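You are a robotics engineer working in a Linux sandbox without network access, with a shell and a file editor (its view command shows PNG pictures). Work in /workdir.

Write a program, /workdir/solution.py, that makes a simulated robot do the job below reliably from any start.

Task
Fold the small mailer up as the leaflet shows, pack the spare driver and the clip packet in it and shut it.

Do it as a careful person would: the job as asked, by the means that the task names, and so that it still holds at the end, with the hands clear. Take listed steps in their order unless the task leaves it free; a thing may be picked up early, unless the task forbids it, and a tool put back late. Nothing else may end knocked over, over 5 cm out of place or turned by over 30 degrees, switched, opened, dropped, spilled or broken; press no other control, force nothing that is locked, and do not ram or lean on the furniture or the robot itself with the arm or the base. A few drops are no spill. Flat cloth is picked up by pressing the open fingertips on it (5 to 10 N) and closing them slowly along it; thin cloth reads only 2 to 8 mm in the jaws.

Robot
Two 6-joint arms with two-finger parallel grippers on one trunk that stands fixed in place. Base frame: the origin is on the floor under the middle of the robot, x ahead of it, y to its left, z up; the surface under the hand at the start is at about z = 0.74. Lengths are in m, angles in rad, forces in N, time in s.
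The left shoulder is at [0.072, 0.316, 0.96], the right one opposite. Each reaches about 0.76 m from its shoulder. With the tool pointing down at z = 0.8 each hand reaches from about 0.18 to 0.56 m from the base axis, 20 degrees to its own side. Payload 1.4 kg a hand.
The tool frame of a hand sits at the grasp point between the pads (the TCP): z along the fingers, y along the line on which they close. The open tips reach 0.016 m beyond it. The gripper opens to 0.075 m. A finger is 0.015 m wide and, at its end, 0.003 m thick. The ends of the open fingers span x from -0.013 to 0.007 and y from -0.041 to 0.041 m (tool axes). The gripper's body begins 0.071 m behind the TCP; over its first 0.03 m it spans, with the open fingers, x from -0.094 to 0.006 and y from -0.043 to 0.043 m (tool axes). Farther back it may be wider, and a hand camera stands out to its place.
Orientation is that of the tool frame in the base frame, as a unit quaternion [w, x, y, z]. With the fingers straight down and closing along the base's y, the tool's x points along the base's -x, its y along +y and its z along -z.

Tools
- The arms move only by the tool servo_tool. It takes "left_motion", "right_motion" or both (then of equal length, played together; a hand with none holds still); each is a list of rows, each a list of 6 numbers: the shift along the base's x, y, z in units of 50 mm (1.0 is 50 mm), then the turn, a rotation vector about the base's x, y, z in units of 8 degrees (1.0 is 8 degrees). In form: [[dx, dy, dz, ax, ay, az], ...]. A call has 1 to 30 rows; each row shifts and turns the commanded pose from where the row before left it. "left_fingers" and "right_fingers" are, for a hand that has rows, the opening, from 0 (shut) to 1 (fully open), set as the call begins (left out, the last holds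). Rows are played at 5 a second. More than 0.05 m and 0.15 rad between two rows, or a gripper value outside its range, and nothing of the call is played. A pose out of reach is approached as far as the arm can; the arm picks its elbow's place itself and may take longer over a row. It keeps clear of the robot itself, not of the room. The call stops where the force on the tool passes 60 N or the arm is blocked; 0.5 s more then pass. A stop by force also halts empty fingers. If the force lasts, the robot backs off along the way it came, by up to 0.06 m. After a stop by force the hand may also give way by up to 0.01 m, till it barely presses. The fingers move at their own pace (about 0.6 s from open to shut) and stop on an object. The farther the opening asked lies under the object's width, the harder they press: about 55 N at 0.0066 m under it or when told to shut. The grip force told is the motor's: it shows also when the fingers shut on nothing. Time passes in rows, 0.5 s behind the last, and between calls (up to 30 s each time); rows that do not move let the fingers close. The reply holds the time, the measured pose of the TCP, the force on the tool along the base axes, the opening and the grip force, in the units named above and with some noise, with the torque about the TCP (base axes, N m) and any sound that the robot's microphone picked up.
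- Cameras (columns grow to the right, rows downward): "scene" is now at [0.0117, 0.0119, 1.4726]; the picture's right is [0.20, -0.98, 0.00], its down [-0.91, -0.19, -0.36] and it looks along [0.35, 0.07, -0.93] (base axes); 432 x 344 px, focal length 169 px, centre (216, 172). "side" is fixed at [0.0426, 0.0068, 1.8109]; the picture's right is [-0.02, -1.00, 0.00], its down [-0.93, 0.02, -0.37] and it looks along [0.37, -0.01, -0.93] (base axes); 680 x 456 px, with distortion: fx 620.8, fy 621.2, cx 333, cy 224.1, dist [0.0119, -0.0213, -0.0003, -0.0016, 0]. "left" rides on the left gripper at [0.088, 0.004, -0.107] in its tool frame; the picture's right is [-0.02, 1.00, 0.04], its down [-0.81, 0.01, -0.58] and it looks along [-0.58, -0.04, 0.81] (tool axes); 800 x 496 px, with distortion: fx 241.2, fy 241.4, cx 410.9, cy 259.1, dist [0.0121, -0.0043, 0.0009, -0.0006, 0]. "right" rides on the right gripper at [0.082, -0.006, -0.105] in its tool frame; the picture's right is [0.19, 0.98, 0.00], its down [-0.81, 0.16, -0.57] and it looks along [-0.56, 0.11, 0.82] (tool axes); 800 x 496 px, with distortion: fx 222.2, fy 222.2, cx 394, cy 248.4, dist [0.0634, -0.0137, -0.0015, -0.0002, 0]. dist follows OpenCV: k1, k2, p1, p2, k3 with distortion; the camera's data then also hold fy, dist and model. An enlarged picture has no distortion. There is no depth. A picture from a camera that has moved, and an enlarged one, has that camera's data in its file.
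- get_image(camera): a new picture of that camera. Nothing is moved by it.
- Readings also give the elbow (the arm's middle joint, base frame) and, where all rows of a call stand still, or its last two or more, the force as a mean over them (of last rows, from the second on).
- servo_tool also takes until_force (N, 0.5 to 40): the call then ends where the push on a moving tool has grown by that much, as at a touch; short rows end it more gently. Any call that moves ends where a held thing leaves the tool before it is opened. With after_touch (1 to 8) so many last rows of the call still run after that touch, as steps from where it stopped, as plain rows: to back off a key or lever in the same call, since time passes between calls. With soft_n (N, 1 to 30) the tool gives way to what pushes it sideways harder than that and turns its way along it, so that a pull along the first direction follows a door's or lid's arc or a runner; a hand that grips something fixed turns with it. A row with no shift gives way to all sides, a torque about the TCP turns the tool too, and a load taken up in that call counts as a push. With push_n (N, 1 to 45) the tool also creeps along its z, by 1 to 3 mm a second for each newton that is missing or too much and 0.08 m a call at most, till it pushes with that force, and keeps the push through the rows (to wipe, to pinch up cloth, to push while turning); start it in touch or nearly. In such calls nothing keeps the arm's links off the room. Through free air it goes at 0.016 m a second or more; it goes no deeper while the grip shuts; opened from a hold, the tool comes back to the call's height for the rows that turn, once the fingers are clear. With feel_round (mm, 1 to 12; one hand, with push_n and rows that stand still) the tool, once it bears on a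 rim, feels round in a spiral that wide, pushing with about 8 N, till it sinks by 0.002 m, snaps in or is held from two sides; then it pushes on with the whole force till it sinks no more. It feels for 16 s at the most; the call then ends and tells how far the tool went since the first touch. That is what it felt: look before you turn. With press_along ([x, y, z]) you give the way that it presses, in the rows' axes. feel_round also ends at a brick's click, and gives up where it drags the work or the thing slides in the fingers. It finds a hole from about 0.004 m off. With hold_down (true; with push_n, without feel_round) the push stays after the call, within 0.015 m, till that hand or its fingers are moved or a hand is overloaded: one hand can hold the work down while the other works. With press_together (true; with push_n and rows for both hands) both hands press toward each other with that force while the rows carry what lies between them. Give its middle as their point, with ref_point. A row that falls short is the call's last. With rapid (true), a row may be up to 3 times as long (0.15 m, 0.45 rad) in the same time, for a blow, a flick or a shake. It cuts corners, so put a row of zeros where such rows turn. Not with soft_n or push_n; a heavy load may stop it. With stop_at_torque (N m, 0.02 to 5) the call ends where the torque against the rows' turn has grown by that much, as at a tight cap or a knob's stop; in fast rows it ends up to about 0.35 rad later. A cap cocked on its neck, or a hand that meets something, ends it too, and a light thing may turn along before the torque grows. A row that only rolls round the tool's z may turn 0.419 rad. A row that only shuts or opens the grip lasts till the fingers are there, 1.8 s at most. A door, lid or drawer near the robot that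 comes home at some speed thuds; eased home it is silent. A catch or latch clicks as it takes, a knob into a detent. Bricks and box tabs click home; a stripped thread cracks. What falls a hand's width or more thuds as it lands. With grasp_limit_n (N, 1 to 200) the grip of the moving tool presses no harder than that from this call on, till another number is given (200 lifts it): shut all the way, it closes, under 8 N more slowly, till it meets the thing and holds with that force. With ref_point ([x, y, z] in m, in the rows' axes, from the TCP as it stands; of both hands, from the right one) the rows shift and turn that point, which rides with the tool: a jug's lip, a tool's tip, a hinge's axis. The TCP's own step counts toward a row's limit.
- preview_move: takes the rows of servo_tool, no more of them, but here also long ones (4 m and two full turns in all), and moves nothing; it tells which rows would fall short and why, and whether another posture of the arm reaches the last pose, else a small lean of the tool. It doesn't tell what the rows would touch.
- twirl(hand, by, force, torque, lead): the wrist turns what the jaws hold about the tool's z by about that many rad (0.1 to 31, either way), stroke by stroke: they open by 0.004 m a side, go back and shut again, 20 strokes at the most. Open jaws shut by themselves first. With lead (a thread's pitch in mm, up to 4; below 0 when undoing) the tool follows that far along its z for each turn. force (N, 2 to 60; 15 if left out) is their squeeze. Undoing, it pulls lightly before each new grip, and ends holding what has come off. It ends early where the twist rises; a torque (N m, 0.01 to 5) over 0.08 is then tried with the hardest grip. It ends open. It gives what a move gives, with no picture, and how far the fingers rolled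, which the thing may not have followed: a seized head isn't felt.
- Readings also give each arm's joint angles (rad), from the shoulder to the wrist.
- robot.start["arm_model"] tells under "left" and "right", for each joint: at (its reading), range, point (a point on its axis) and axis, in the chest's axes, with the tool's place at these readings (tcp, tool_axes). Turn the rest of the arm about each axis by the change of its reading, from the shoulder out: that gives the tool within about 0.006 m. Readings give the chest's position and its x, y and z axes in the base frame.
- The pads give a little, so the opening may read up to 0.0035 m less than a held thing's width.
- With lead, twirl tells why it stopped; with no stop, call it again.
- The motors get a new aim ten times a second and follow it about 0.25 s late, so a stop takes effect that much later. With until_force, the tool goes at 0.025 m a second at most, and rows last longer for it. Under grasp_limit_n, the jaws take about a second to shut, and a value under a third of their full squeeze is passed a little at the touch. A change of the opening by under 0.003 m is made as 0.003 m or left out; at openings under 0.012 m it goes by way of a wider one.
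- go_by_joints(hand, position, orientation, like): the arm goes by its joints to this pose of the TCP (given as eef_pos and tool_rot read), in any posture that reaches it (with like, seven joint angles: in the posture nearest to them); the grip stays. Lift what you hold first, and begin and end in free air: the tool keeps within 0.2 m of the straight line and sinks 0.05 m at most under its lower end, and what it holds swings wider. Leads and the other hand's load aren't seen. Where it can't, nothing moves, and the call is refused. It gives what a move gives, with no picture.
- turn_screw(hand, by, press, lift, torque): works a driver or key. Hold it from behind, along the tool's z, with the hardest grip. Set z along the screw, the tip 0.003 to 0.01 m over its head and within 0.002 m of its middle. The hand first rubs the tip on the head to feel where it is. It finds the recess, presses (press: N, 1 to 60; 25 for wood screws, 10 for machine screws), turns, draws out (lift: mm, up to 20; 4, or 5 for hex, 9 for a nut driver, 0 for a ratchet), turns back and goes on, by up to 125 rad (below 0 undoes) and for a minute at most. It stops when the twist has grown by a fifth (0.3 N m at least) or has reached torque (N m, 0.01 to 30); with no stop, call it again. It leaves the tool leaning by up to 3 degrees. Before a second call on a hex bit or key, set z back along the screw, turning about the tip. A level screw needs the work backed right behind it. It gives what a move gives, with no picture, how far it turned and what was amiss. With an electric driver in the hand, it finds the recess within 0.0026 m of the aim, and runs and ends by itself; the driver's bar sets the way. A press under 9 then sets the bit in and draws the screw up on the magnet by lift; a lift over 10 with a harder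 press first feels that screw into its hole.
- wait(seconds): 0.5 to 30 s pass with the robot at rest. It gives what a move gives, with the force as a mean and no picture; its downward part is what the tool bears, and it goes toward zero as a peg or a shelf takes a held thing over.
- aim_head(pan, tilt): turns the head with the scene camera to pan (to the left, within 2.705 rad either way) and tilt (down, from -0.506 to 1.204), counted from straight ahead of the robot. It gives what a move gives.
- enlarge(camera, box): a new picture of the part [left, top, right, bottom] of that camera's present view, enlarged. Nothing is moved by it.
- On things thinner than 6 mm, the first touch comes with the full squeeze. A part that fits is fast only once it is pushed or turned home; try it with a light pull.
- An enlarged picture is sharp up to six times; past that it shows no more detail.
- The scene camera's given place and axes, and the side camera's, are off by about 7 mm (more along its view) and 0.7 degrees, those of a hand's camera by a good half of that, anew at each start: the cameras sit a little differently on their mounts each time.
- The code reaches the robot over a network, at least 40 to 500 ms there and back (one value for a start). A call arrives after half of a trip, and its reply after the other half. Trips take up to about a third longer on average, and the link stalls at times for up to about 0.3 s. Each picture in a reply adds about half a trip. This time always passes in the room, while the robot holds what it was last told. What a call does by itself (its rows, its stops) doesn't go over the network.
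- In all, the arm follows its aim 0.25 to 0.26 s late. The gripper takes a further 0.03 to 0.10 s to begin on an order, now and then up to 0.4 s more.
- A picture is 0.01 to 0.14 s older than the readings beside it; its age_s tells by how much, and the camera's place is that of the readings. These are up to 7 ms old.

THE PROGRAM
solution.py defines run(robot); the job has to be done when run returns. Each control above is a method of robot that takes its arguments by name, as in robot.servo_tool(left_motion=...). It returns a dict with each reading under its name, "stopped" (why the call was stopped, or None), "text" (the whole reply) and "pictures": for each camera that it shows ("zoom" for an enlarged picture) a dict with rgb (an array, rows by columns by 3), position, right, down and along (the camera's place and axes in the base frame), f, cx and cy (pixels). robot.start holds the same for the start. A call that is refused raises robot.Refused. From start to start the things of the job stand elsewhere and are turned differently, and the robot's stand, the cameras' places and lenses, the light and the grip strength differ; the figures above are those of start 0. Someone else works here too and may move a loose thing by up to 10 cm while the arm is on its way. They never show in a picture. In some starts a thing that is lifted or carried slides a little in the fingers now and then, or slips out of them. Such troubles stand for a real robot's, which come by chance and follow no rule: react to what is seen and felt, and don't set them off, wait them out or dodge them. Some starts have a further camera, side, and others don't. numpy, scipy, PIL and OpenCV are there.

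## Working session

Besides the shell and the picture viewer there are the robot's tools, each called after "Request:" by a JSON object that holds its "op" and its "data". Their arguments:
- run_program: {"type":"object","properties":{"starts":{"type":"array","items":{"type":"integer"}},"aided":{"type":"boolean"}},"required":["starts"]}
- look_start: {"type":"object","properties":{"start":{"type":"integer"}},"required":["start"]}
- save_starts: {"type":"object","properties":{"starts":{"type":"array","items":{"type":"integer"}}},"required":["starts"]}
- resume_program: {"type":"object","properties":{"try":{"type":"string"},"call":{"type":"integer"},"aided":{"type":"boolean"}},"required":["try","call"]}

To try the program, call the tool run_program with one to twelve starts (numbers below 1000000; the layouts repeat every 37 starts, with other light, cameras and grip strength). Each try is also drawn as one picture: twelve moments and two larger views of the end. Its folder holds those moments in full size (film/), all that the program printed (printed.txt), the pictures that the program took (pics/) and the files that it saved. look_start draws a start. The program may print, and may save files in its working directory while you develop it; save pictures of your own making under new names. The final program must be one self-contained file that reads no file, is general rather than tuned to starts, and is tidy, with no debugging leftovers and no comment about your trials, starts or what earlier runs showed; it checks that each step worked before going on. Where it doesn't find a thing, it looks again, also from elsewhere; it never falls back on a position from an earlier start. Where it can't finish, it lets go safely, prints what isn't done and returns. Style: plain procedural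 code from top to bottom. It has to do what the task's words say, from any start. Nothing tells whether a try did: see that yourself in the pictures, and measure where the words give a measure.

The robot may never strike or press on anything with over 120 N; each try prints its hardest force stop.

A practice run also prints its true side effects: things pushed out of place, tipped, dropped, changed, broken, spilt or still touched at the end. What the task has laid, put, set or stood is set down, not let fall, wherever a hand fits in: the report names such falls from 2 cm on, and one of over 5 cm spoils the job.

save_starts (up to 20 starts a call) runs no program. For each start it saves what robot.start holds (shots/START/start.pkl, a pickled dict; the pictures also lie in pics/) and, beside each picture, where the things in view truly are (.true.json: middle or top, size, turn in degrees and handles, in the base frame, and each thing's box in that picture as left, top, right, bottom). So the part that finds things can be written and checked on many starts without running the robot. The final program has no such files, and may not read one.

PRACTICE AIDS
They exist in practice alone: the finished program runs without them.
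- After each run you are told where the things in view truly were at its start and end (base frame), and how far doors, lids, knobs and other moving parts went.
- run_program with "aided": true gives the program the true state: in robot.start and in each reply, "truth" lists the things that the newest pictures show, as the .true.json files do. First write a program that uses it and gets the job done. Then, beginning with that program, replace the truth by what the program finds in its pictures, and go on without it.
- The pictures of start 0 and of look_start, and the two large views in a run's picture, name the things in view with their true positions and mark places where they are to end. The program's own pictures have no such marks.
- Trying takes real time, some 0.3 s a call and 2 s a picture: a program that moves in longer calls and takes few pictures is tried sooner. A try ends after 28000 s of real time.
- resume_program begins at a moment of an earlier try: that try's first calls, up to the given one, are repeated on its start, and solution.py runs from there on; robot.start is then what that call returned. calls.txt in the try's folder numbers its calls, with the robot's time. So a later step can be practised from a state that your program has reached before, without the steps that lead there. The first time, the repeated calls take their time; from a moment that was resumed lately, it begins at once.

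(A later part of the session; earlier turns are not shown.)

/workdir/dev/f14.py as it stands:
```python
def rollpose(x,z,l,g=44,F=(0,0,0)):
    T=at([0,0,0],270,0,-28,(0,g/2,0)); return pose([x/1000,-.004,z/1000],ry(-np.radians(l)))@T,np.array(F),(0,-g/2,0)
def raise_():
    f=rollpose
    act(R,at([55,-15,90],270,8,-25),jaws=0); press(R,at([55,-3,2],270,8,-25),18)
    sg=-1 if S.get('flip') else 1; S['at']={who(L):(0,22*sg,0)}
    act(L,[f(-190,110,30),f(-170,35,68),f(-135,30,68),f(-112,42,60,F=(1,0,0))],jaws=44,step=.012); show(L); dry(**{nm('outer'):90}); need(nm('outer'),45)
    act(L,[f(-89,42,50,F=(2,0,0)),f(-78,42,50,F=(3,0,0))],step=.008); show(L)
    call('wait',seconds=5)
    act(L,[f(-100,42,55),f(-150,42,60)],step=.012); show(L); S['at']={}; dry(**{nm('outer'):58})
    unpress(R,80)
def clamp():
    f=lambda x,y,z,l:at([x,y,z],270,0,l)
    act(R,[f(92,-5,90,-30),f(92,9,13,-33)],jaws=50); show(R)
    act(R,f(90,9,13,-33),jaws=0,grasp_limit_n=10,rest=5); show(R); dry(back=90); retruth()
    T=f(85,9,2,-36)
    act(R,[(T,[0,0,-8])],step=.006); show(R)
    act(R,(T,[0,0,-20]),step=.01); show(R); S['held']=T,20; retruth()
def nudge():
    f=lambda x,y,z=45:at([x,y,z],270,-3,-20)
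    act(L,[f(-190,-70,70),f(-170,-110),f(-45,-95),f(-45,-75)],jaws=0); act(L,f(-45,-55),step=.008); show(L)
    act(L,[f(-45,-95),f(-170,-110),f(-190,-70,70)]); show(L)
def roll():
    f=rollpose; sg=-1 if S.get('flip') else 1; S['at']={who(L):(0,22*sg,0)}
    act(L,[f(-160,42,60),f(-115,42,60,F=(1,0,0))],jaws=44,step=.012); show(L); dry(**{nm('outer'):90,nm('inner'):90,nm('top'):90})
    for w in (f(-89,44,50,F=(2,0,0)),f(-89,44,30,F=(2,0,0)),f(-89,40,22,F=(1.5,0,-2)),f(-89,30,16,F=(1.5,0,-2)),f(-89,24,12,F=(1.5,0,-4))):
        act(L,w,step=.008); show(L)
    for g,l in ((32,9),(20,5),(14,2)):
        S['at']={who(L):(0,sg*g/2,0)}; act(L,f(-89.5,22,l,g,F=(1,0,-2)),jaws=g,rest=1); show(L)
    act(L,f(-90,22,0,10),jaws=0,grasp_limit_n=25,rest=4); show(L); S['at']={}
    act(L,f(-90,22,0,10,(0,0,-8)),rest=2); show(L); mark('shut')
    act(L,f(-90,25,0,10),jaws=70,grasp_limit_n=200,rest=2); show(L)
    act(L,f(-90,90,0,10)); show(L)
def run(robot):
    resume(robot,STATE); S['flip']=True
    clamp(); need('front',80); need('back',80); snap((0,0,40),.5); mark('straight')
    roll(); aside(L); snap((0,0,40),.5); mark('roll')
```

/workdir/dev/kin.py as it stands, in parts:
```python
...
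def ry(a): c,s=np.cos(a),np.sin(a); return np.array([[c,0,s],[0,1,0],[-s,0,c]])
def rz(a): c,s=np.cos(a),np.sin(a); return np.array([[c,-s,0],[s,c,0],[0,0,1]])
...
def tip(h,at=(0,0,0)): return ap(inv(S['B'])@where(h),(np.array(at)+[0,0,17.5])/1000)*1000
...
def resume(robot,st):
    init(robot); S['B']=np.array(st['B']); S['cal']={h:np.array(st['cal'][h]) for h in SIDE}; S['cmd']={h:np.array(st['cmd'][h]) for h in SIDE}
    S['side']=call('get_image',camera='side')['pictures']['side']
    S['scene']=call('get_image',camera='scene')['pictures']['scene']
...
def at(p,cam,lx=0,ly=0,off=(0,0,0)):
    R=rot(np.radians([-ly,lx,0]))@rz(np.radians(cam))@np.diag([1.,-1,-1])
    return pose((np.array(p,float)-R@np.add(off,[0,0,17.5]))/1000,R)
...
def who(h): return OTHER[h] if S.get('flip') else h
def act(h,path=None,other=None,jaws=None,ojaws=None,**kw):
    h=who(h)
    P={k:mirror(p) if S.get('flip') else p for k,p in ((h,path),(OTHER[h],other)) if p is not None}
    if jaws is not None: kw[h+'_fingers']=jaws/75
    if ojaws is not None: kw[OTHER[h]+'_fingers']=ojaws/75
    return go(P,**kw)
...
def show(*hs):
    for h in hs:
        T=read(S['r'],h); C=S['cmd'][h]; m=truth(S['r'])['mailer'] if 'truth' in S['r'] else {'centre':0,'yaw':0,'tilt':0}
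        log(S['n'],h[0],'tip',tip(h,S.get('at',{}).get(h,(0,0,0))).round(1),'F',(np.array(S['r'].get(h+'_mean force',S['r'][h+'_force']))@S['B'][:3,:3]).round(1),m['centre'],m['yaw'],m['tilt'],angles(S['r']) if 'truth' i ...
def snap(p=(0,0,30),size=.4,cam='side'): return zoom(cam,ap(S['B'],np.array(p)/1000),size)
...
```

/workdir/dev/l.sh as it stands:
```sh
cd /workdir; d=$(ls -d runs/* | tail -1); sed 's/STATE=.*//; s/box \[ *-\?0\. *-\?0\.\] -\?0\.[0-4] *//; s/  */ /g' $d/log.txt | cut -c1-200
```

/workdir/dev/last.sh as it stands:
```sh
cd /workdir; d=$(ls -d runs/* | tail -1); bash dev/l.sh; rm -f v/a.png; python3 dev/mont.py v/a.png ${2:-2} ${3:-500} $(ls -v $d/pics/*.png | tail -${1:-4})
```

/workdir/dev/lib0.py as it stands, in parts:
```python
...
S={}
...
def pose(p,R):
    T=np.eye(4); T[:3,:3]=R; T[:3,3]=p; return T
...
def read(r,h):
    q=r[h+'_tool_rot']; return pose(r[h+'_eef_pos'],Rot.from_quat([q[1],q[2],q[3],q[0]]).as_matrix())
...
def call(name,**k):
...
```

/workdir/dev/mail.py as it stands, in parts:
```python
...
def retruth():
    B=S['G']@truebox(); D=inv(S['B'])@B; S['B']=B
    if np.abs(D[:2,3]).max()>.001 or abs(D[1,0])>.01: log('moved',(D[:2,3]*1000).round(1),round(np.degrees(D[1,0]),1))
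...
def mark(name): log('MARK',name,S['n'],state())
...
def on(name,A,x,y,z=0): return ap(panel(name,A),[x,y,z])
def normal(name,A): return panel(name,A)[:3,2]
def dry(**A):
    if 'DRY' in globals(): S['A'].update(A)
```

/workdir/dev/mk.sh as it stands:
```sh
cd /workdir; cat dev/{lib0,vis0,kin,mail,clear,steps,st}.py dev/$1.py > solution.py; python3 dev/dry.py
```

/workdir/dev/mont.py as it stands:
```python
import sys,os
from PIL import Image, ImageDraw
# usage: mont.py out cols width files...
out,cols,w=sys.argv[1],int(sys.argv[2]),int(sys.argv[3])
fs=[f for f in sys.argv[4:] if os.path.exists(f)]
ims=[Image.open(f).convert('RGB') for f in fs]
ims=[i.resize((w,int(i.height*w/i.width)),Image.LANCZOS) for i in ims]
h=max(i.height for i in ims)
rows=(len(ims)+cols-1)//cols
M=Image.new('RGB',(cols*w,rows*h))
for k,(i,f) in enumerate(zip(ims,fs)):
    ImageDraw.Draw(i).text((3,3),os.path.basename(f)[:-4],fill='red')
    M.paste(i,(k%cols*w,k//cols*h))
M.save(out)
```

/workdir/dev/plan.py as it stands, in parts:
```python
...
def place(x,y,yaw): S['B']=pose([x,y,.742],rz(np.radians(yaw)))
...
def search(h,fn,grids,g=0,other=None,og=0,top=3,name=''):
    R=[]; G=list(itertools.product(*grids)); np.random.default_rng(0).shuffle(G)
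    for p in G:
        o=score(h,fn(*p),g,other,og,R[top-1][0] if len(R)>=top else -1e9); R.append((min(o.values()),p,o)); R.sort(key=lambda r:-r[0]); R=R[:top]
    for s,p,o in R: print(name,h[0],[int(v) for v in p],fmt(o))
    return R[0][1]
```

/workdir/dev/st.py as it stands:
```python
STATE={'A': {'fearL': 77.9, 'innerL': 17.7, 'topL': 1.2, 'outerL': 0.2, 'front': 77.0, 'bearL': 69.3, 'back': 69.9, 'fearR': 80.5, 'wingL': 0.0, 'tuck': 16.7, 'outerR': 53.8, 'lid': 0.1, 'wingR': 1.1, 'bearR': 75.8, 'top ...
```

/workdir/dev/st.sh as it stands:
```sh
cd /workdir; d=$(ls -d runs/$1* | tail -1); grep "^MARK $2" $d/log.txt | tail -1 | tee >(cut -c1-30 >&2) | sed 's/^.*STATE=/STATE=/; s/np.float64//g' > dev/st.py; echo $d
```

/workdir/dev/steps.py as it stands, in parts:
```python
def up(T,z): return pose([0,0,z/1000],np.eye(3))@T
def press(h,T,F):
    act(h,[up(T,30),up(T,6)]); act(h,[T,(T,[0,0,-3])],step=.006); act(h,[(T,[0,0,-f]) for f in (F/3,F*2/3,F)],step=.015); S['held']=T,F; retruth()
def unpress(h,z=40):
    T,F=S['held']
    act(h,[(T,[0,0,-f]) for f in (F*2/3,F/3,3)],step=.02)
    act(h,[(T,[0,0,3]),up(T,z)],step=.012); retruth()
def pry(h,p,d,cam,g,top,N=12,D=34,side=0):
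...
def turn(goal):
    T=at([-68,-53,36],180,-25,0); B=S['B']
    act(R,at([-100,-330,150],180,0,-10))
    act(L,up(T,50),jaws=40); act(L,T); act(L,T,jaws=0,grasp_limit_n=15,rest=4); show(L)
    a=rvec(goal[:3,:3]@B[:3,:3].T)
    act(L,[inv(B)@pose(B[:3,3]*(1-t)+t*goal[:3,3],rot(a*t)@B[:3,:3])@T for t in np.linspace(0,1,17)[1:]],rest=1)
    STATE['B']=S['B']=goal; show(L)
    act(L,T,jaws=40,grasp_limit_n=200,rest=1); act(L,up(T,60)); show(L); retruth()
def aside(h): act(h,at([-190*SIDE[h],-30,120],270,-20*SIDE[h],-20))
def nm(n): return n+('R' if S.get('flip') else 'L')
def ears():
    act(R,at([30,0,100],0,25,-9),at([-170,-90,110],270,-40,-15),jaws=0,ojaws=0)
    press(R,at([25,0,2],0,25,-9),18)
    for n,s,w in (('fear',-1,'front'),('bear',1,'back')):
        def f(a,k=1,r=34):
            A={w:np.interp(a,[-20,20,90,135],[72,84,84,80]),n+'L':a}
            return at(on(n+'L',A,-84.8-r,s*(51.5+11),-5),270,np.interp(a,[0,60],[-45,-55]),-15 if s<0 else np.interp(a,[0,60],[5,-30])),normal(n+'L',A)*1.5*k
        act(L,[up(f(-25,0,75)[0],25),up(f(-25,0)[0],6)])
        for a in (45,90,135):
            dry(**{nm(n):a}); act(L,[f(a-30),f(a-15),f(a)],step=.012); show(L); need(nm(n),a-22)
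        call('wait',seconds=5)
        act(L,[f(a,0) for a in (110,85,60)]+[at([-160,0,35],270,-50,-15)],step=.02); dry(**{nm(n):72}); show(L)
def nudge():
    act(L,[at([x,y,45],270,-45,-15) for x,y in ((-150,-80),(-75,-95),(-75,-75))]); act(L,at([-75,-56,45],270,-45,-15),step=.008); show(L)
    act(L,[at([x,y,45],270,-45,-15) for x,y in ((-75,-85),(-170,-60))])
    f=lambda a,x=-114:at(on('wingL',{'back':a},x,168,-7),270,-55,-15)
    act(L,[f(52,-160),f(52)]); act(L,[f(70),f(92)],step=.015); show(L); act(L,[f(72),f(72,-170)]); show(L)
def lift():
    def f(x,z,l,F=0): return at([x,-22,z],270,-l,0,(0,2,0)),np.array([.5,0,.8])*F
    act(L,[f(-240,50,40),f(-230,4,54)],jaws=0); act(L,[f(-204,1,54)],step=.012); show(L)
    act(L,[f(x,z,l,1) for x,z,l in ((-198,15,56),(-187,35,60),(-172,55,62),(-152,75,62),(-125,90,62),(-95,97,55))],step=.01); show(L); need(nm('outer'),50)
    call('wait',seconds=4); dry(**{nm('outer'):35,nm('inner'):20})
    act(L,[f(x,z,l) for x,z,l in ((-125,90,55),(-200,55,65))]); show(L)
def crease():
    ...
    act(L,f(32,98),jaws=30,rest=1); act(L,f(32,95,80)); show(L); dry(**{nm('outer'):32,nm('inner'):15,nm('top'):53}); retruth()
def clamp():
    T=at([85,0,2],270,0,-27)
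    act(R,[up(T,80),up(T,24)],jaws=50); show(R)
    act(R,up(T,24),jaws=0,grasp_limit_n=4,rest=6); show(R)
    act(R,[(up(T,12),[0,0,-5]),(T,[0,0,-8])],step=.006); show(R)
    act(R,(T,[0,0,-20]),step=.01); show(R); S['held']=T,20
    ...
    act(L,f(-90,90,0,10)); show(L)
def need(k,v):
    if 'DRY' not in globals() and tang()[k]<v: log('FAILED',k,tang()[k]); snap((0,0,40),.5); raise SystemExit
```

```bash
cd /workdir && python3 - <<'E'
s=open('dev/steps.py').read()
a=s.index('def nudge'); b=s.index('def lift')
s=s[:a]+'''def nudge():
    f=lambda x,y,z=45:at([x,y,z],180,-25,-20)
    act(L,[at([-190,-90,100],225,-25,-20),f(-150,-100),f(-70,-100),f(-70,-75)],jaws=0); act(L,[f(-70,-58),(f(-70,-55),[0,1.5,0])],step=.008); show(L)
    act(L,[f(-70,-100),f(-150,-100),at([-190,-90,100],225,-25,-20)])
    f=lambda a,x=-114:at(on('wingL',{'back':a},x,168,-7),270,-55,-15)
    act(L,[at([-190,0,110],270,-45,-15),f(52,-170),f(52)]); act(L,[f(70),(f(93),[0,-1,0])],step=.015); show(L); dry(back=86); act(L,[f(72),f(72,-180)]); show(L)
'''+s[b:]
a=s.index('def clamp'); b=s.index('def need')
s=s[:a]+'''def rollpose(x,z,l,g=44,F=(0,0,0)):
    T=at([0,0,0],270,0,-28,(0,g/2,0)); return pose([x/1000,-.004,z/1000],ry(-np.radians(l)))@T,np.array(F),(0,-g/2,0)
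def raise_():
    f=rollpose
    act(R,at([55,-20,90],270,8,-27),jaws=0); press(R,at([55,-3,2],270,8,-27),18)
    sg=-1 if S.get('flip') else 1; S['at']={who(L):(0,22*sg,0)}
    act(L,[f(-190,110,30),f(-170,35,68),f(-135,28,68),f(-112,38,60,F=(1,0,0))],jaws=44,step=.012); show(L); dry(**{nm('outer'):90}); need(nm('outer'),45)
    act(L,[f(-89,40,50,F=(2,0,0))],step=.008); show(L)
    call('wait',seconds=4)
    act(L,[f(-100,40,55),f(-170,42,60)],step=.015); show(L); S['at']={}; dry(**{nm('outer'):52})
def roll():
    f=rollpose; sg=-1 if S.get('flip') else 1; S['at']={who(L):(0,22*sg,0)}; retruth()
    act(L,[f(-170,40,60),f(-115,38,60,F=(1,0,0))],jaws=44,step=.015); show(L); dry(**{nm('outer'):90,nm('inner'):90,nm('top'):90})
    for w in (f(-89,40,50,F=(2,0,0)),f(-89,40,30,F=(2,0,0)),f(-89,38,22,F=(1.5,0,-2)),f(-89,30,16,F=(1.5,0,-2)),f(-89,24,12,F=(1.5,0,-4))):
        act(L,w,step=.008); show(L)
    mark('over')
    for g,l in ((32,9),(20,5),(14,2)):
        S['at']={who(L):(0,sg*g/2,0)}; act(L,f(-89.5,22,l,g,F=(1,0,-2)),jaws=g,rest=1); show(L)
    act(L,f(-90,22,0,10),jaws=0,grasp_limit_n=25,rest=4); show(L); S['at']={}
    act(L,f(-90,22,0,10,(0,0,-8)),rest=2); show(L); mark('shut')
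    act(L,f(-90,25,0,10),jaws=70,grasp_limit_n=200,rest=2); show(L)
    act(L,pose([0,-.02,0],np.eye(3))@f(-90,90,0,10)[0]); show(L)
def overfold(h,f,s):
    for F in (6,8,10,12,14,16,18):
        p=tip(who(h)); a=np.degrees(np.arctan2(p[2],s*p[1]-51.5))+1
        if a>149: break
        act(h,f(a+4,F),step=.012,rest=2); show(h)
    call('wait',seconds=5); show(h)
def back():
    act(R,at([60,10,80],180,0,-40),jaws=0)
    press(R,at([60,10,2],180,0,-40,(0,-2,0)),18)
    fork=lambda p,l:at(p,180,0,l,(0,37.5,0))
    act(L,[fork([20,290,50],60),fork([20,272,8],69)],jaws=75)
    act(L,[fork([20,235,3],69),(fork([20,200,4],69),[0,-1,0]),(fork([20,180,6],69),[0,-1.5,.5])],step=.012)
    def g(a,k=1): B={'back':a}; return fork(on('back',B,20,178,-1.5),np.interp(a,[15,75],[69,38])),normal('back',B)*k*1.5
    act(L,[g(a) for a in np.arange(7.5,76,7.5)],step=.015); show(L); need('back',55); dry(back=32)
    call('wait',seconds=2)
    act(L,[g(a,0) for a in (60,45,33)]+[fork(on('back',{'back':33},20,280,-1.5),60)],step=.025); show(L)
    unpress(R,20)
    press(R,at([55,-100,2],170,0,-52,(0,-2,0)),22)
    def f(a,F):
        r=np.interp(a,[40,90,130],[105,60,54]); B={'back':a}; return at(on('back',B,40,51.5+r,-2.5),180,0,np.interp(a,[90,145],[62,45]),(0,-2,0)),normal('back',B)*F*50/r
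    act(L,[at([40,260,60],180,0,62),f(25,0)],jaws=0)
    for a in (60,100,140):
        dry(back=a); act(L,[f(b-2,b/30) for b in (a-30,a-20,a-10,a)],step=.015); show(L)
    dry(back=150); act(L,f(140,5)); overfold(L,f,1); dry(back=87)
    act(L,[f(a,0) for a in (145,130,110,90,70,55)],step=.02); show(L)
    unpress(R,60)
    act(L,[at([20,200,120],180,0,40),at([-100,200,200],180,0,10)])
def front():
    pry(R,(40,-47),(0,-1),180,62.4,34,side=10); dry(front=12)
    act(R,at([48,-190,70],180,0,-50),jaws=0); act(L,[at([-190,160,140],180,-10,0),at([-170,0,100],180,-22,0),at([-15,8,50],180,-24,-7)])
    press(L,at([-15,15,2],180,-24,-7),32)
    def f(a,k=1):
        B={'front':a}; return at(on('front',B,48,-51.5-45,-2.5),180,np.interp(a,[60,120],[0,11]),np.interp(a,[15,45,120,160],[-54,-62,-58,-43]),(0,2,0)),normal('front',B)*k
    act(R,[at([48,-130,3],180,0,-54),at([48,-105,1],180,0,-54)],step=.015)
    for G in (((25,3),(45,4.5),(65,4.7)),((90,4.7),(110,4.7),(130,5),(140,5.5))):
        dry(front=G[-1][0]); act(R,[f(a-d,F) for a,F in G for d in (9,0)],step=.012); show(R); need('front',G[-1][0]-15)
    overfold(R,f,-1)
    act(R,[f(a,0) for a in (145,130,110,90,70,55)]+[at([30,-150,80],180,0,-50)],step=.02); show(R); dry(front=87)
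    unpress(L,60)
'''+s[b:]
open('dev/steps.py','w').write(s)
E
cat > dev/f13.py <<'E'
def run(robot):
    resume(robot,STATE)
    back(); snap((0,0,60),.5); mark('back'); front(); snap((0,0,60),.5); mark('front')
    turn(S['G']@pose([.42,0,S['tz']],rz(-np.pi/2))); aside(L); aside(R)
    for S['flip'] in (False,True):
        pry(L,(-142,-22),(-1,0),270,66.7,38,side=15); aside(L); dry(**{nm('inner'):18})
    mark('spry')
    S['flip']=False; ears(); unpress(R,80); aside(R); aside(L)
    S['flip']=True; ears(); snap((0,0,40),.5); mark('ears')
    lift(); unpress(R,80); aside(R); crease(); aside(L); mark('crease')
    raise_(); nudge(); snap((0,0,40),.5); mark('nudge')
    roll(); aside(L); snap((0,0,40),.5); mark('roll')
E
bash dev/st.sh 035 tuck; bash dev/mk.sh f13 | grep -v "^HIT [0-9]* [a-z]* {\('f:[a-zA-Z]*': (-\?[0-9]*, [0-9]*),\? \?\)*}"
```

```text
runs/035_start14
HIT 79 left {'f:tuck': (-1, 2), 'b:tuck': (-3, 2), 'f:lid': (-1, 2)}
HIT 85 left {'b:tuck': (-9, 1)}
HIT 91 left {'f:lid': (-1, 3), 'b:lid': (-19, 0), 'f:wingR': (-1, 2), 'f:bearR': (-1, 0), 'f:back': (-1, 1)}
HIT 103 right {'b:tuck': (3, 1)}
HIT 104 right {'b:tuck': (-19, 1)}
HIT 106 right {'b:tuck': (-19, 0)}
HIT 107 right {'b:tuck': (-18, 0)}
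HIT 109 left {'b:tuck': (-3, 2)}
HIT 110 left {'b:tuck': (6, 0), 'b:lid': (3, 1)}
HIT 111 left {'b:lid': (3, 0)}
HIT 112 left {'b:lid': (3, 0)}
HIT 118 left {'b:lid': (3, 0)}
HIT 119 left {'b:lid': (3, 0), 'b:tuck': (-3, 1)}
HIT 122 left {'b:tuck': (8, 0)}
HIT 125 left {'f:front': (-1, 0), 'b:wingL': (-25, 8), 'f:wingL': (-1, 11), 'b:lid': (-25, 6), 'f:bearL': (-1, 7), 'f:lid': (-1, 10), 'b:tuck': (-25, 10)}
HIT 136 left {'b:tuck': (-11, 1)}
HIT 137 left {'b:tuck': (-21, 0)}
HIT 138 left {'b:tuck': (-17, 0)}
HIT 140 left {'b:tuck': (-9, 0)}
HIT 141 left {'b:tuck': (-23, 1)}
HIT 149 right {'b:tuck': (-11, 1)}
HIT 150 right {'b:tuck': (-20, 1)}
HIT 151 right {'b:tuck': (-17, 0)}
HIT 153 right {'b:tuck': (-9, 0)}
HIT 154 right {'b:tuck': (-22, 1)}
HIT 157 right {'b:tuck': (-13, 1)}
HIT 158 right {'b:tuck': (-15, 0)}
HIT 159 right {'b:tuck': (-15, 0)}
HIT 168 left {'b:innerL': (4, 0)}
HIT 169 left {'b:wingL': (0, 2)}
HIT 171 left {'b:wingL': (4, 0), 'b:innerL': (4, 2)}
HIT 172 right {'b:tuck': (-15, 0)}
HIT 173 right {'b:tuck': (-15, 0)}
HIT 174 right {'b:tuck': (3, 0)}
HIT 177 left {'b:tuck': (-13, 1)}
HIT 178 left {'b:tuck': (-15, 0)}
HIT 179 left {'b:tuck': (-15, 0)}
HIT 188 right {'b:innerR': (4, 0)}
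HIT 189 right {'b:wingR': (0, 2)}
HIT 191 right {'b:wingR': (4, 0), 'b:innerR': (4, 2)}
HIT 198 left {'b:tuck': (-15, 0)}
HIT 199 left {'b:tuck': (-15, 0)}
HIT 200 left {'b:tuck': (2, 0)}
HIT 204 right {'f:innerR': (-1, 3), 'f:topR': (-1, 4), 'b:tuck': (-9, 3), 'f:outerR': (-1, 4), 'f:fearR': (-1, 4)}
HIT 206 right {'f:outerR': (-1, 0), 'b:tuck': (-9, 0), 'f:topR': (-1, 1), 'f:innerR': (-1, 1)}
HIT 211 left {'b:tuck': (6, 1)}
HIT 212 left {'b:tuck': (4, 0)}
HIT 213 left {'b:tuck': (4, 0)}
ARMS 233 0 17 cmd 0 14
ARMS 234 0 12 cmd 0 12
ARMS 235 0 12 cmd 0 17
ARMS 236 0 12 cmd 0 12
calls 239MARK tuck 69 STATE={'A': {'fea
```

```bash
cd /workdir && python3 - <<'E'
s=open('dev/steps.py').read()
s=s.replace("dry(front=87)\n    unpress(L,60)","dry(front=87,back=78)\n    S['held']=at([-15,15,2],180,-24,6),20; act(L,(S['held'][0],[0,0,-20]),step=.015); show(L); unpress(L,60)")
s=s.replace("at([55,-20,90],270,8,-27)","at([57,-20,90],270,9,-27)").replace("at([55,-3,2],270,8,-27)","at([57,-3,2],270,9,-27)")
open('dev/steps.py','w').write(s)
E
bash dev/mk.sh f13 | grep -v "^HIT [0-9]* [a-z]* {\('f:[a-zA-Z]*': (-\?[0-9]*, [0-9]*),\? \?\)*}" | sed -n '12,50p' | grep "(-\|^[A-Z][^I]"
```

```text
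HIT 118 left {'b:lid': (-5, 0)}
HIT 119 left {'b:lid': (-5, 2)}
HIT 120 left {'b:lid': (-5, 0), 'b:tuck': (1, 1)}
HIT 126 left {'f:front': (-1, 0), 'b:wingL': (-24, 8), 'f:wingL': (-1, 13), 'f:bearL': (-1, 8), 'f:back': (-1, 8), 'b:lid': (-24, 9), 'f:lid': (-1, 12), 'b:tuck': (-25, 11)}
HIT 205 right {'f:innerR': (-1, 3), 'f:topR': (-1, 4), 'f:outerR': (-1, 4), 'f:fearR': (-1, 4), 'b:front': (6, 4)}
```

Request:
{"op": "resume_program", "data": {"try": "035_start14", "call": 69, "aided": true}}

```text
start 14: the program ran to its end; ended at 327 s after 108 calls; force stops 0; side effects: spares is still touched; picture: runs/055_start14/film.png
truly, at the start (base frame, m): small mailer middle [0.47, -0.174, 0.742], turned 15.0 degrees; spare driver middle [0.607, 0.267, 0.75], turned -141.0 degrees; small mailer inside top [0.469, -0.17, 0.743], turned 15.0 degrees; clip packet middle [0.373, -0.358, 0.748], turned -50.0 degrees; small mailer left outer wall middle [0.357, -0.204, 0.742], turned to -0.0 degrees (shut 90.0, open 0.0); small mailer left wall top middle [0.325, -0.212, 0.742], turned to -0.0 degrees (shut 90.0, open 0.0); small mailer left front ear middle [0.387, -0.278, 0.742], turned to -0.0 degrees (shut 90.0, open 0.0); small mailer left inner wall middle [0.295, -0.22, 0.742], turned to -0.0 degrees (shut 90.0, open 0.0); small mailer left back ear middle [0.346, -0.125, 0.742], turned to 0.0 degrees (shut 90.0, open 0.0); small mailer front wall middle [0.491, -0.252, 0.742], turned to 0.0 degrees (shut 90.0, open 0.0); small mailer back wall middle [0.45, -0.096, 0.742], turned to -0.0 degrees (shut 90.0, open 0.0); small mailer left lid wing middle [0.335, -0.044, 0.742], turned to 0.0 degrees (shut 90.0, open 0.0); small mailer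 lid middle [0.43, -0.02, 0.742], turned to -0.0 degrees (shut 90.0, open 0.0); small mailer right front ear middle [0.594, -0.223, 0.742], turned to -0.0 degrees (shut 90.0, open 0.0); small mailer right outer wall middle [0.584, -0.144, 0.742], turned to -0.0 degrees (shut 90.0, open 0.0); small mailer right back ear middle [0.554, -0.07, 0.742], turned to 0.0 degrees (shut 90.0, open 0.0)
truly, at the end (base frame, m): small mailer middle [0.424, -0.002, 0.742], turned -90.0 degrees; spare driver middle [0.607, 0.267, 0.75], turned -141.0 degrees; small mailer inside top [0.428, -0.002, 0.743], turned -90.0 degrees; small mailer left front ear middle [0.359, 0.104, 0.768], turned to -27.9 degrees (shut 90.0, open 0.0); small mailer left outer wall middle [0.425, 0.116, 0.742], turned to 0.0 degrees (shut 90.0, open 0.0); small mailer left wall top middle [0.425, 0.148, 0.742], turned to 1.3 degrees (shut 90.0, open 0.0); small mailer front wall middle [0.369, -0.001, 0.77], turned to 82.2 degrees (shut 90.0, open 0.0); small mailer left inner wall middle [0.426, 0.178, 0.752], turned to 18.7 degrees (shut 90.0, open 0.0); small mailer back wall middle [0.48, -0.002, 0.771], turned to 80.4 degrees (shut 90.0, open 0.0); small mailer right outer wall middle [0.423, -0.119, 0.742], turned to 0.0 degrees (shut 90.0, open 0.0); small mailer right front ear middle [0.358, -0.106, 0.768], turned to -26.2 degrees (shut 90.0, open 0.0); small mailer right back ear middle [0.492, -0.106, 0.767], turned to -34.3 degrees (shut 90.0, open 0.0); small mailer left back ear middle [0.493, 0.101, 0.767], turned to -34.2 degrees (shut 90.0, open 0.0); small mailer right wall top middle [0.423, -0.151, 0.742], turned to 1.3 degrees (shut 90.0, open 0.0); small mailer lid middle [0.494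, -0.002, 0.848], turned to -0.5 degrees (shut 90.0, open 0.0); small mailer right lid wing middle [0.493, -0.1, 0.849], turned to 0.1 degrees (shut 90.0, open 0.0)
truly, parts that move: small mailer left outer wall turns from 90 (shut) to 0 (open) degrees: -0 at the start, -0.2 to -0 on the way, 0 at the end; small mailer left wall top turns from 90 (shut) to 0 (open) degrees: -0 at the start, -0 to 11.3 on the way, 1.3 at the end; small mailer left front ear turns from 90 (shut) to 0 (open) degrees: -0 at the start, -53.4 to -0 on the way, -27.9 at the end; small mailer left inner wall turns from 90 (shut) to 0 (open) degrees: -0 at the start, -0.2 to 41.9 on the way, 18.7 at the end; small mailer left back ear turns from 90 (shut) to 0 (open) degrees: 0 at the start, -65.9 to 0.1 on the way, -34.2 at the end; small mailer front wall turns from 90 (shut) to 0 (open) degrees: 0 at the start, 0 to 153.4 on the way, 82.2 at the end; small mailer back wall turns from 90 (shut) to 0 (open) degrees: -0 at the start, -0 to 158.6 on the way, 80.4 at the end; small mailer left lid wing turns from 90 (shut) to 0 (open) degrees: 0 at the start, 0 to 0.1 on the way, 0.1 at the end
```

```bash
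cd /workdir && bash dev/last.sh 3 3 450 | sed 's/F\[[^]]*\]//'
```

```text
77 l [ 14.3 59. 145.9]  g74.8 back=67.9 tuck=20.8 lid=9.3
79 l [ 16.6 225.9 152.2]  g74.5 back=32.0 lid=0.9
86 l [ 38.5 103.1 74.1]  g0.0 box [-0. -1.] 0.1 3 front=3.1 back=49.1 lid=1.6
87 l [39.9 47.5 65.9]  g0.0 box [-0. -1.] 0.3 5 front=4.5 back=87.9 lid=0.8
88 l [40.5 10.3 43.2]  g0.0 front=-0.0 back=133.3
90 l [40.5 8.6 41.6]  g0.0 bearL=-1.8 back=135.9 bearR=-1.9
91 l [40.4 6.8 40.4]  g0.0 bearL=-5.3 back=138.3 bearR=-5.3
92 l [40.8 5. 38.6]  g0.0 bearL=-9.2 back=140.6 bearR=-9.2
93 l [41.3 3.4 36.9]  g0.0 bearL=-14.6 back=143.1 bearR=-14.6
94 l [41.7 1.8 35.7]  g0.0 bearL=-20.5 back=145.4 bearR=-20.5
95 l [41.7 0.4 34.1]  g0.0 bearL=-26.9 back=147.8 bearR=-26.9
96 l [42.1 -1.9 31.1]  g0.0 bearL=-40.8 back=151.8 bearR=-40.8
97 l [42.1 -4.6 25.3]  g0.0 bearL=-65.9 back=158.6 tuck=19.2 lid=-4.1 bearR=-65.9
98 l [ 39.4 106.7 69.3]  g0.0 bearL=-34.3 back=95.0 lid=-0.4 bearR=-34.3
MARK back 102 
111 r [ 36.5 -46.5 1.2]  g59.4 box [-0. -1.] 0.4 front=34.0 back=84.0
114 r [ 40.7 -45.7 82.1]  g74.3 box [-0. -1.] 0.5 front=13.8
moved [-0.4 -1.4] 0.5
121 r [ 47. -73.2 43.9]  g0.0 front=63.1
122 r [ 50.6 -18.7 34.4]  g0.0 fearL=-1.1 front=135.0 fearR=-1.1
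123 r [ 51. -18.7 34.7]  g0.0 
124 r [ 51.1 -17.9 33.8]  g0.0 fearL=-3.9 front=136.6 fearR=-3.9
125 r [ 50.9 -16.2 32.1]  g0.0 fearL=-8.9 front=139.1 fearR=-8.9
126 r [ 50.8 -15.3 30.7]  g0.0 fearL=-14.5 front=141.8 fearR=-14.5
127 r [ 50.8 -14. 29.1]  g0.0 fearL=-20.4 front=144.1 fearR=-20.4
ARMS 128 0 27 cmd 0 12
128 r [ 51.3 -12.9 27.8]  g0.0 fearL=-27.9 front=146.9 fearR=-27.9
ARMS 129 0 27 cmd 0 7
129 r [ 51.4 -11.8 26.7]  g0.0 fearL=-35.3 front=149.1 fearR=-35.3
130 r [ 51.2 -10.4 23.9]  g0.0 fearL=-53.4 front=153.4 fearR=-50.6
131 r [ 31.8 -147. 80.9]  g0.0 fearL=-27.7 front=90.9 fearR=-26.2
132 l [-17.9 13.4 5.4]  g0.0 back=79.4
MARK front 135 
139 l [-67.6 -51.4 36.7]  g2.9 front=90.0
140 l [-66.3 -52.4 39.5]  g2.9 box [1. 1.] 0.3 1 front=88.0
142 l [-68.1 -52.8 95.8]  g39.9 box [1. 1.] 0.2 back=80.2
moved [1.1 0.7] 0.2
153 l [-140. -24.7 2. ]  g62.8 box [-1. 1.] 0.3 innerL=40.8 topL=2.9
156 l [-141.5 -22.6 80.5]  g74.8 box [-2. 1.] 0.3 innerL=18.7 topL=1.3
moved [-1.8 0.7] 0.3
166 r [140.9 -24.3 2.6]  g62.6 box [2. 3.] -1.0 topR=3.1 innerR=41.5
169 r [141. -20.2 83.5]  g75.0 box [2. 3.] -1.0 topR=1.3 innerR=19.2
moved [2.2 2.6] -1.0
MARK spry 170 
176 l [-109.8 -27.8 18.7]  g0.0 front=82.2
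FAILED fearL -27.9
```

```bash
cd /workdir
cd dev && cat > p2.py <<'E'
exec(open('plan.py').read())
place(.42,0,-90); H=at([25,0,2],0,25,-12)
for n,s,w in (('fear',-1,'front'),('bear',1,'back')):
    for a in (-40,0,45,90,135):
        A=dict(front=86,back=84,tuck=20,innerL=18,fearL=80,bearL=-35); A[n+'L']=a
        search('left',lambda c,lx,ly:[(at(on(n+'L',A,-84.8-36,s*(51.5+11),-6),c,lx,ly),A)] if np.hypot(lx,ly)<60 else [(at([900,0,0],0),A)],[range(150,331,30),range(-55,11,10),range(-40,41,10)],other=H,top=3,name=f'{n}{a}')
E
python3 p2.py
```

```text
fear-40 l [210, -5, -40] f:fearL=21 arm=29 plate=45 b:fearL=51
fear-40 l [150, 5, -40] plate=17 f:fearL=22 b:table=23 arm=39
fear-40 l [150, -5, -40] f:fearL=17 plate=18 b:table=31 J=48
fear0 l [180, -15, -40] f:fearL=34 arm=37 J=41 b:table=50
fear0 l [180, -25, -40] J=30 f:fearL=33 b:table=47 plate=52
fear0 l [150, -5, -40] f:fearL=28 b:table=32 arm=35 plate=38
fear45 l [150, -45, -20] f:fearL=35 J=45 b:table=45 arm=78
fear45 l [300, -25, -40] f:fearL=34 J=42 b:innerL=42 plate=64
fear45 l [150, -45, -30] J=32 b:table=37 f:fearL=40 plate=58
fear90 l [270, -35, -30] f:fearL=31 b:front=39 J=65 arm=67
fear90 l [270, -45, -20] b:wingL=28 f:fearL=39 J=79 arm=88
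fear90 l [240, -45, -20] f:fearL=28 b:wingL=29 arm=71 J=76
fear135 l [210, -45, -10] b:wingL=23 f:fearL=24 arm=32 J=89
fear135 l [210, -45, -20] f:fearL=17 b:table=19 arm=29 J=71
fear135 l [330, -35, 0] b:innerL=15 f:fearL=18 arm=48 J=68
bear-40 l [240, -55, 10] f:bearL=16 b:table=27 J=42 arm=141
bear-40 l [240, -45, 10] f:bearL=15 b:wingL=24 J=40 arm=126
bear-40 l [240, -45, 0] f:bearL=12 b:wingL=13 J=76 arm=118
bear0 l [300, -35, -30] f:bearL=15 b:innerL=22 J=94 arm=105
bear0 l [270, -45, -20] f:bearL=11 b:innerL=22 J=82 arm=122
bear0 l [300, -25, -30] f:bearL=11 b:wingL=16 arm=85 J=96
bear45 l [240, -55, 20] J=20 b:innerL=23 f:bearL=38 arm=124
bear45 l [240, -55, 10] b:innerL=20 f:bearL=32 J=56 arm=123
bear45 l [330, -35, 10] f:bearL=19 b:innerL=20 J=69 arm=96
bear90 l [300, -35, -30] f:bearL=24 b:wingL=26 J=77 arm=83
bear90 l [300, -35, -40] f:bearL=23 b:innerL=27 J=62 arm=82
bear90 l [270, -35, -40] f:fearL=23 b:table=26 J=64 arm=68
bear135 l [150, -45, -10] b:wingL=17 arm=32 f:fearL=37 J=52
bear135 l [330, -35, -20] b:wingL=10 f:fearL=11 arm=33 J=59
bear135 l [150, -35, -10] arm=10 b:tuck=17 f:bearL=29 J=53
```

```bash
cd /workdir && python3 - <<'E'
s=open('dev/steps.py').read()
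a=s.index('def ears'); b=s.index('def nudge')
s=s[:a]+'''EAR={-1:((210,-5,-38),(200,-15,-38),(220,-35,-30),(255,-48,-18),(265,-55,-13)),1:((240,-53,8),(240,-53,10),(245,-55,8),(270,-55,-22),(270,-55,-30))}
def ears():
    act(R,at([30,-5,100],0,25,-12),at([-170,-110,110],240,-25,-25),jaws=0,ojaws=0)
    press(R,at([25,0,2],0,25,-12),18)
    for n,s,w in (('fear',-1,'front'),('bear',1,'back')):
        def f(a,k=1,r=35):
            A={w:np.interp(a,[-50,0,90,135],[76,86,86,82]),n+'L':a}
            return at(on(n+'L',A,-84.8-r,s*(51.5+11),-5),*[np.interp(a,[-40,0,45,90,135],v) for v in zip(*EAR[s])]),normal(n+'L',A)*1.5*k
        act(L,[up(f(-55,0,75)[0],30),up(f(-55,0)[0],8)])
        for a in (0,45,90,135):
            dry(**{nm(n):a}); act(L,[f(a-30),f(a-15),f(a)],step=.012); show(L); need(nm(n),a-22)
        call('wait',seconds=5); dry(**{nm(n):135})
        act(L,[f(a,0) for a in (110,85,60)]+[at([-160,0,40],270,-50,-15)],step=.02); dry(**{nm(n):72}); show(L)
'''+s[b:]
s=s.replace("if a>149: break","if a>145.5: break")
open('dev/steps.py','w').write(s)
s=open('dev/f13.py').read()
a=s.index('    back()'); b=s.index("    S['flip']=False")
open('dev/f14.py','w').write(s[:a]+s[b:])
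E
bash dev/st.sh 055 spry; bash dev/mk.sh f14 | head -12
```

```text
runs/055_start14
HIT 178 left {'f:fearL': (0, 2)}
REACH 183 left 0 -0.09 [-0.1   1.57  0.24  1.44  0.92  0.51]
HIT 183 left {'f:bearL': (-1, 1)}
HIT 184 left {'f:bearL': (-1, 2)}
HIT 200 right {'f:fearR': (0, 2)}
REACH 205 right 0 -0.09 [ 0.1   1.57  0.24  1.41 -0.91 -0.53]
HIT 205 right {'f:bearR': (-1, 1)}
HIT 206 right {'f:bearR': (-1, 2)}
HIT 215 right {'f:innerR': (0, 0)}
HIT 217 right {'f:innerR': (-1, 1)}
HIT 223 right {'f:innerR': (-1, 0)}
HIT 224 right {'f:innerR': (-1, 3), 'f:topR': (-1, 4), 'f:outerR': (-1, 4), 'f:fearR': (-1, 4), 'b:front': (6, 4)}MARK spry 170 STATE={'A': {'fe
```

```bash
cd /workdir && sed -i 's/(240,-53,8),(240,-53,10)/(243,-52,2),(243,-53,7)/; s/up(f(-55,0,75)\[0\],30)/pose([-.04,0,.02],np.eye(3))@f(-55,0)[0]/' dev/steps.py; bash dev/mk.sh f14 | head -6
```

```text
HIT 178 left {'f:fearL': (0, 2)}
HIT 183 left {'f:bearL': (-1, 1)}
HIT 184 left {'f:bearL': (-1, 2)}
HIT 200 right {'f:fearR': (0, 2)}
HIT 205 right {'f:bearR': (-1, 1)}
HIT 206 right {'f:bearR': (-1, 2)}
```

Request:
{"op": "resume_program", "data": {"try": "055_start14", "call": 170, "aided": true}}

```text
start 14: the program ran to its end; ended at 346 s after 15 calls; force stops 0; side effects: spares is still touched; picture: runs/056_start14/film.png
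truly, at the start (base frame, m): small mailer middle [0.47, -0.174, 0.742], turned 15.0 degrees; spare driver middle [0.607, 0.267, 0.75], turned -141.0 degrees; small mailer inside top [0.469, -0.17, 0.743], turned 15.0 degrees; clip packet middle [0.373, -0.358, 0.748], turned -50.0 degrees; small mailer left outer wall middle [0.357, -0.204, 0.742], turned to -0.0 degrees (shut 90.0, open 0.0); small mailer left wall top middle [0.325, -0.212, 0.742], turned to -0.0 degrees (shut 90.0, open 0.0); small mailer left front ear middle [0.387, -0.278, 0.742], turned to -0.0 degrees (shut 90.0, open 0.0); small mailer left inner wall middle [0.295, -0.22, 0.742], turned to -0.0 degrees (shut 90.0, open 0.0); small mailer left back ear middle [0.346, -0.125, 0.742], turned to 0.0 degrees (shut 90.0, open 0.0); small mailer front wall middle [0.491, -0.252, 0.742], turned to 0.0 degrees (shut 90.0, open 0.0); small mailer back wall middle [0.45, -0.096, 0.742], turned to -0.0 degrees (shut 90.0, open 0.0); small mailer left lid wing middle [0.335, -0.044, 0.742], turned to 0.0 degrees (shut 90.0, open 0.0); small mailer lid middle [0.43, -0.02, 0.742], turned to -0.0 degrees (shut 90.0, open 0.0); small mailer right front ear middle [0.594, -0.223, 0.742], turned to -0.0 degrees (shut 90.0, open 0.0); small mailer right outer wall middle [0.584, -0.144, 0.742], turned to -0.0 degrees (shut 90.0, open 0.0); small mailer right back ear middle [0.554, -0.07, 0.742], turned to 0.0 degrees (shut 90.0, open 0.0)
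truly, at the end (base frame, m): small mailer middle [0.424, -0.001, 0.742], turned -90.0 degrees; spare driver middle [0.607, 0.267, 0.75], turned -141.0 degrees; small mailer inside top [0.428, -0.001, 0.743], turned -90.0 degrees; clip packet middle [0.373, -0.358, 0.748], turned -50.0 degrees; small mailer left back ear middle [0.492, 0.101, 0.768], turned to -34.6 degrees (shut 90.0, open 0.0); small mailer left wall top middle [0.425, 0.148, 0.742], turned to 1.3 degrees (shut 90.0, open 0.0); small mailer left outer wall middle [0.425, 0.116, 0.742], turned to 0.0 degrees (shut 90.0, open 0.0); small mailer front wall middle [0.372, -0.001, 0.771], turned to 88.5 degrees (shut 90.0, open 0.0); small mailer left inner wall middle [0.425, 0.178, 0.752], turned to 18.7 degrees (shut 90.0, open 0.0); small mailer back wall middle [0.479, -0.002, 0.771], turned to 82.7 degrees (shut 90.0, open 0.0); small mailer right outer wall middle [0.423, -0.119, 0.742], turned to 0.0 degrees (shut 90.0, open 0.0); small mailer right front ear middle [0.361, -0.106, 0.769], turned to -26.2 degrees (shut 90.0, open 0.0); small mailer left front ear middle [0.395, 0.087, 0.77], turned to 81.1 degrees (shut 90.0, open 0.0); small mailer left lid wing middle [0.49, 0.096, 0.849], turned to 0.1 degrees (shut 90.0, open 0.0); small mailer right back ear middle [0.491, -0.106, 0.768], turned to -34.3 degrees (shut 90.0, open 0.0); small mailer right wall top middle [0.423, -0.151, 0.742], turned to 1.3 degrees (shut 90.0, open 0.0)
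truly, parts that move: small mailer left outer wall turns from 90 (shut) to 0 (open) degrees: -0 at the start, -0.2 to -0 on the way, 0 at the end; small mailer left wall top turns from 90 (shut) to 0 (open) degrees: -0 at the start, -0 to 11.3 on the way, 1.3 at the end; small mailer left front ear turns from 90 (shut) to 0 (open) degrees: -0 at the start, -53.4 to 139.3 on the way, 81.1 at the end; small mailer left inner wall turns from 90 (shut) to 0 (open) degrees: -0 at the start, -0.2 to 41.9 on the way, 18.7 at the end; small mailer left back ear turns from 90 (shut) to 0 (open) degrees: 0 at the start, -65.9 to 0.1 on the way, -34.6 at the end; small mailer front wall turns from 90 (shut) to 0 (open) degrees: 0 at the start, 0 to 153.4 on the way, 88.5 at the end; small mailer back wall turns from 90 (shut) to 0 (open) degrees: -0 at the start, -0 to 158.6 on the way, 82.7 at the end; small mailer left lid wing turns from 90 (shut) to 0 (open) degrees: 0 at the start, 0 to 0.1 on the way, 0.1 at the end
```

```bash
cd /workdir && bash dev/last.sh 3 3 450 | sed 's/g0.0//'
```

```text
177 l [-118.6 -54. 14.6] F[ 2.8 -0.2 -1.3]  innerL=18.7 topL=1.3 front=87.6 bearL=-34.2 back=80.4 fearR=-26.2 tuck=19.1 bearR=-34.3 topR=1.3 innerR=19.2
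178 l [-113. -30.6 15.7] F[-0.8 -1.8 0.7]  fearL=45.1 front=91.3
179 l [-88.8 -18.4 17. ] F[-0.6 -1. -0.4]  fearL=86.8
180 l [-65.2 -27.8 17.1] F[-1.4 -0.1 1.4]  fearL=139.3 front=88.5
182 l [-161.3 -0.2 42.4] F[ 0.2 -3.2 1.3]  fearL=81.1
184 l [-120.1 46.9 12.5] F[ 0.7 -2.5 0.1]  back=82.7
FAILED bearL -34.6
```

```bash
cd /workdir && python3 - <<'E'
s=open('dev/steps.py').read()
s=s.replace("act(L,[pose([-.04,0,.02],np.eye(3))@f(-55,0)[0],up(f(-55,0)[0],8)])","act(L,[at([x,s*y,z],*((210,-10,-30) if s<0 else (260,-52,-5))) for x,y,z in ((-160,90,40),(-135,102,25),(-110,98,12))])")
s=s.replace("[76,86,86,82]","[82,87,87,84]")
open('dev/steps.py','w').write(s)
E
bash dev/mk.sh f14 | head -6
```

```text
HIT 178 left {'f:fearL': (-1, 2)}
HIT 184 left {'f:bearL': (-1, 2)}
HIT 200 right {'f:fearR': (-1, 2)}
HIT 206 right {'f:bearR': (-1, 2)}
HIT 208 right {'b:innerR': (8, 2)}
HIT 215 right {'f:innerR': (0, 0)}
```

Request:
{"op": "resume_program", "data": {"try": "055_start14", "call": 170, "aided": true}}

```text
start 14: the program ran to its end; ended at 512 s after 89 calls; force stops 0; side effects: spares is still touched; picture: runs/057_start14/film.png
truly, at the start (base frame, m): small mailer middle [0.47, -0.174, 0.742], turned 15.0 degrees; spare driver middle [0.607, 0.267, 0.75], turned -141.0 degrees; small mailer inside top [0.469, -0.17, 0.743], turned 15.0 degrees; clip packet middle [0.373, -0.358, 0.748], turned -50.0 degrees; small mailer left outer wall middle [0.357, -0.204, 0.742], turned to -0.0 degrees (shut 90.0, open 0.0); small mailer left wall top middle [0.325, -0.212, 0.742], turned to -0.0 degrees (shut 90.0, open 0.0); small mailer left front ear middle [0.387, -0.278, 0.742], turned to -0.0 degrees (shut 90.0, open 0.0);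 small mailer left inner wall middle [0.295, -0.22, 0.742], turned to -0.0 degrees (shut 90.0, open 0.0); small mailer left back ear middle [0.346, -0.125, 0.742], turned to 0.0 degrees (shut 90.0, open 0.0); small mailer front wall middle [0.491, -0.252, 0.742], turned to 0.0 degrees (shut 90.0, open 0.0); small mailer back wall middle [0.45, -0.096, 0.742], turned to -0.0 degrees (shut 90.0, open 0.0); small mailer left lid wing middle [0.335, -0.044, 0.742], turned to 0.0 degrees (shut 90.0, open 0.0); small mailer lid middle [0.43, -0.02, 0.742], turned to -0.0 degrees (shut 90.0, open 0.0); small mailer right front ear middle [0.594, -0.223, 0.742], turned to -0.0 degrees (shut 90.0, open 0.0); small mailer right outer wall middle [0.584, -0.144, 0.742], turned to -0.0 degrees (shut 90.0, open 0.0); small mailer right back ear middle [0.554, -0.07, 0.742], turned to 0.0 degrees (shut 90.0, open 0.0)
truly, at the end (base frame, m): small mailer middle [0.424, 0.0, 0.742], turned -91.0 degrees; spare driver middle [0.607, 0.267, 0.75], turned -141.0 degrees; small mailer inside top [0.428, 0.0, 0.743], turned -91.0 degrees; clip packet middle [0.373, -0.358, 0.748], turned -50.0 degrees; small mailer left front ear middle [0.391, 0.095, 0.771], turned to 65.8 degrees (shut 90.0, open 0.0); small mailer left back ear middle [0.46, 0.09, 0.773], turned to 76.3 degrees (shut 90.0, open 0.0); small mailer left outer wall middle [0.425, 0.118, 0.742], turned to 0.2 degrees (shut 90.0, open 0.0); small mailer front wall middle [0.37, 0.001, 0.77], turned to 84.7 degrees (shut 90.0, open 0.0); small mailer left wall top middle [0.425, 0.15, 0.742], turned to 1.2 degrees (shut 90.0, open 0.0); small mailer back wall middle [0.48, 0.0, 0.771], turned to 80.2 degrees (shut 90.0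, open 0.0); small mailer left inner wall middle [0.426, 0.18, 0.752], turned to 18.7 degrees (shut 90.0, open 0.0); small mailer right inner wall middle [0.423, -0.102, 0.814], turned to 28.5 degrees (shut 90.0, open 0.0); small mailer right wall top middle [0.423, -0.123, 0.791], turned to 54.2 degrees (shut 90.0, open 0.0); small mailer left lid wing middle [0.494, 0.098, 0.849], turned to 0.0 degrees (shut 90.0, open 0.0); small mailer lid middle [0.493, 0.0, 0.848], turned to 1.2 degrees (shut 90.0, open 0.0); small mailer right lid wing middle [0.491, -0.098, 0.849], turned to 1.3 degrees (shut 90.0, open 0.0)
truly, parts that move: small mailer left outer wall turns from 90 (shut) to 0 (open) degrees: -0 at the start, -0 to 0.2 on the way, 0.2 at the end; small mailer left wall top turns from 90 (shut) to 0 (open) degrees: -0 at the start, -0 to 1.3 on the way, 1.2 at the end; small mailer left front ear turns from 90 (shut) to 0 (open) degrees: -0 at the start, -27.6 to 139.1 on the way, 65.8 at the end; small mailer left inner wall turns from 90 (shut) to 0 (open) degrees: -0 at the start, -0 to 18.7 on the way, 18.7 at the end; small mailer left back ear turns from 90 (shut) to 0 (open) degrees: 0 at the start, -34.2 to 131.6 on the way, 76.3 at the end; small mailer front wall turns from 90 (shut) to 0 (open) degrees: 0 at the start, 0 to 92.7 on the way, 84.7 at the end; small mailer back wall turns from 90 (shut) to 0 (open) degrees: -0 at the start, -0 to 86.4 on the way, 80.2 at the end; small mailer left lid wing turns from 90 (shut) to 0 (open) degrees: 0 at the start, 0 to 0.1 on the way, 0 at the end
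```

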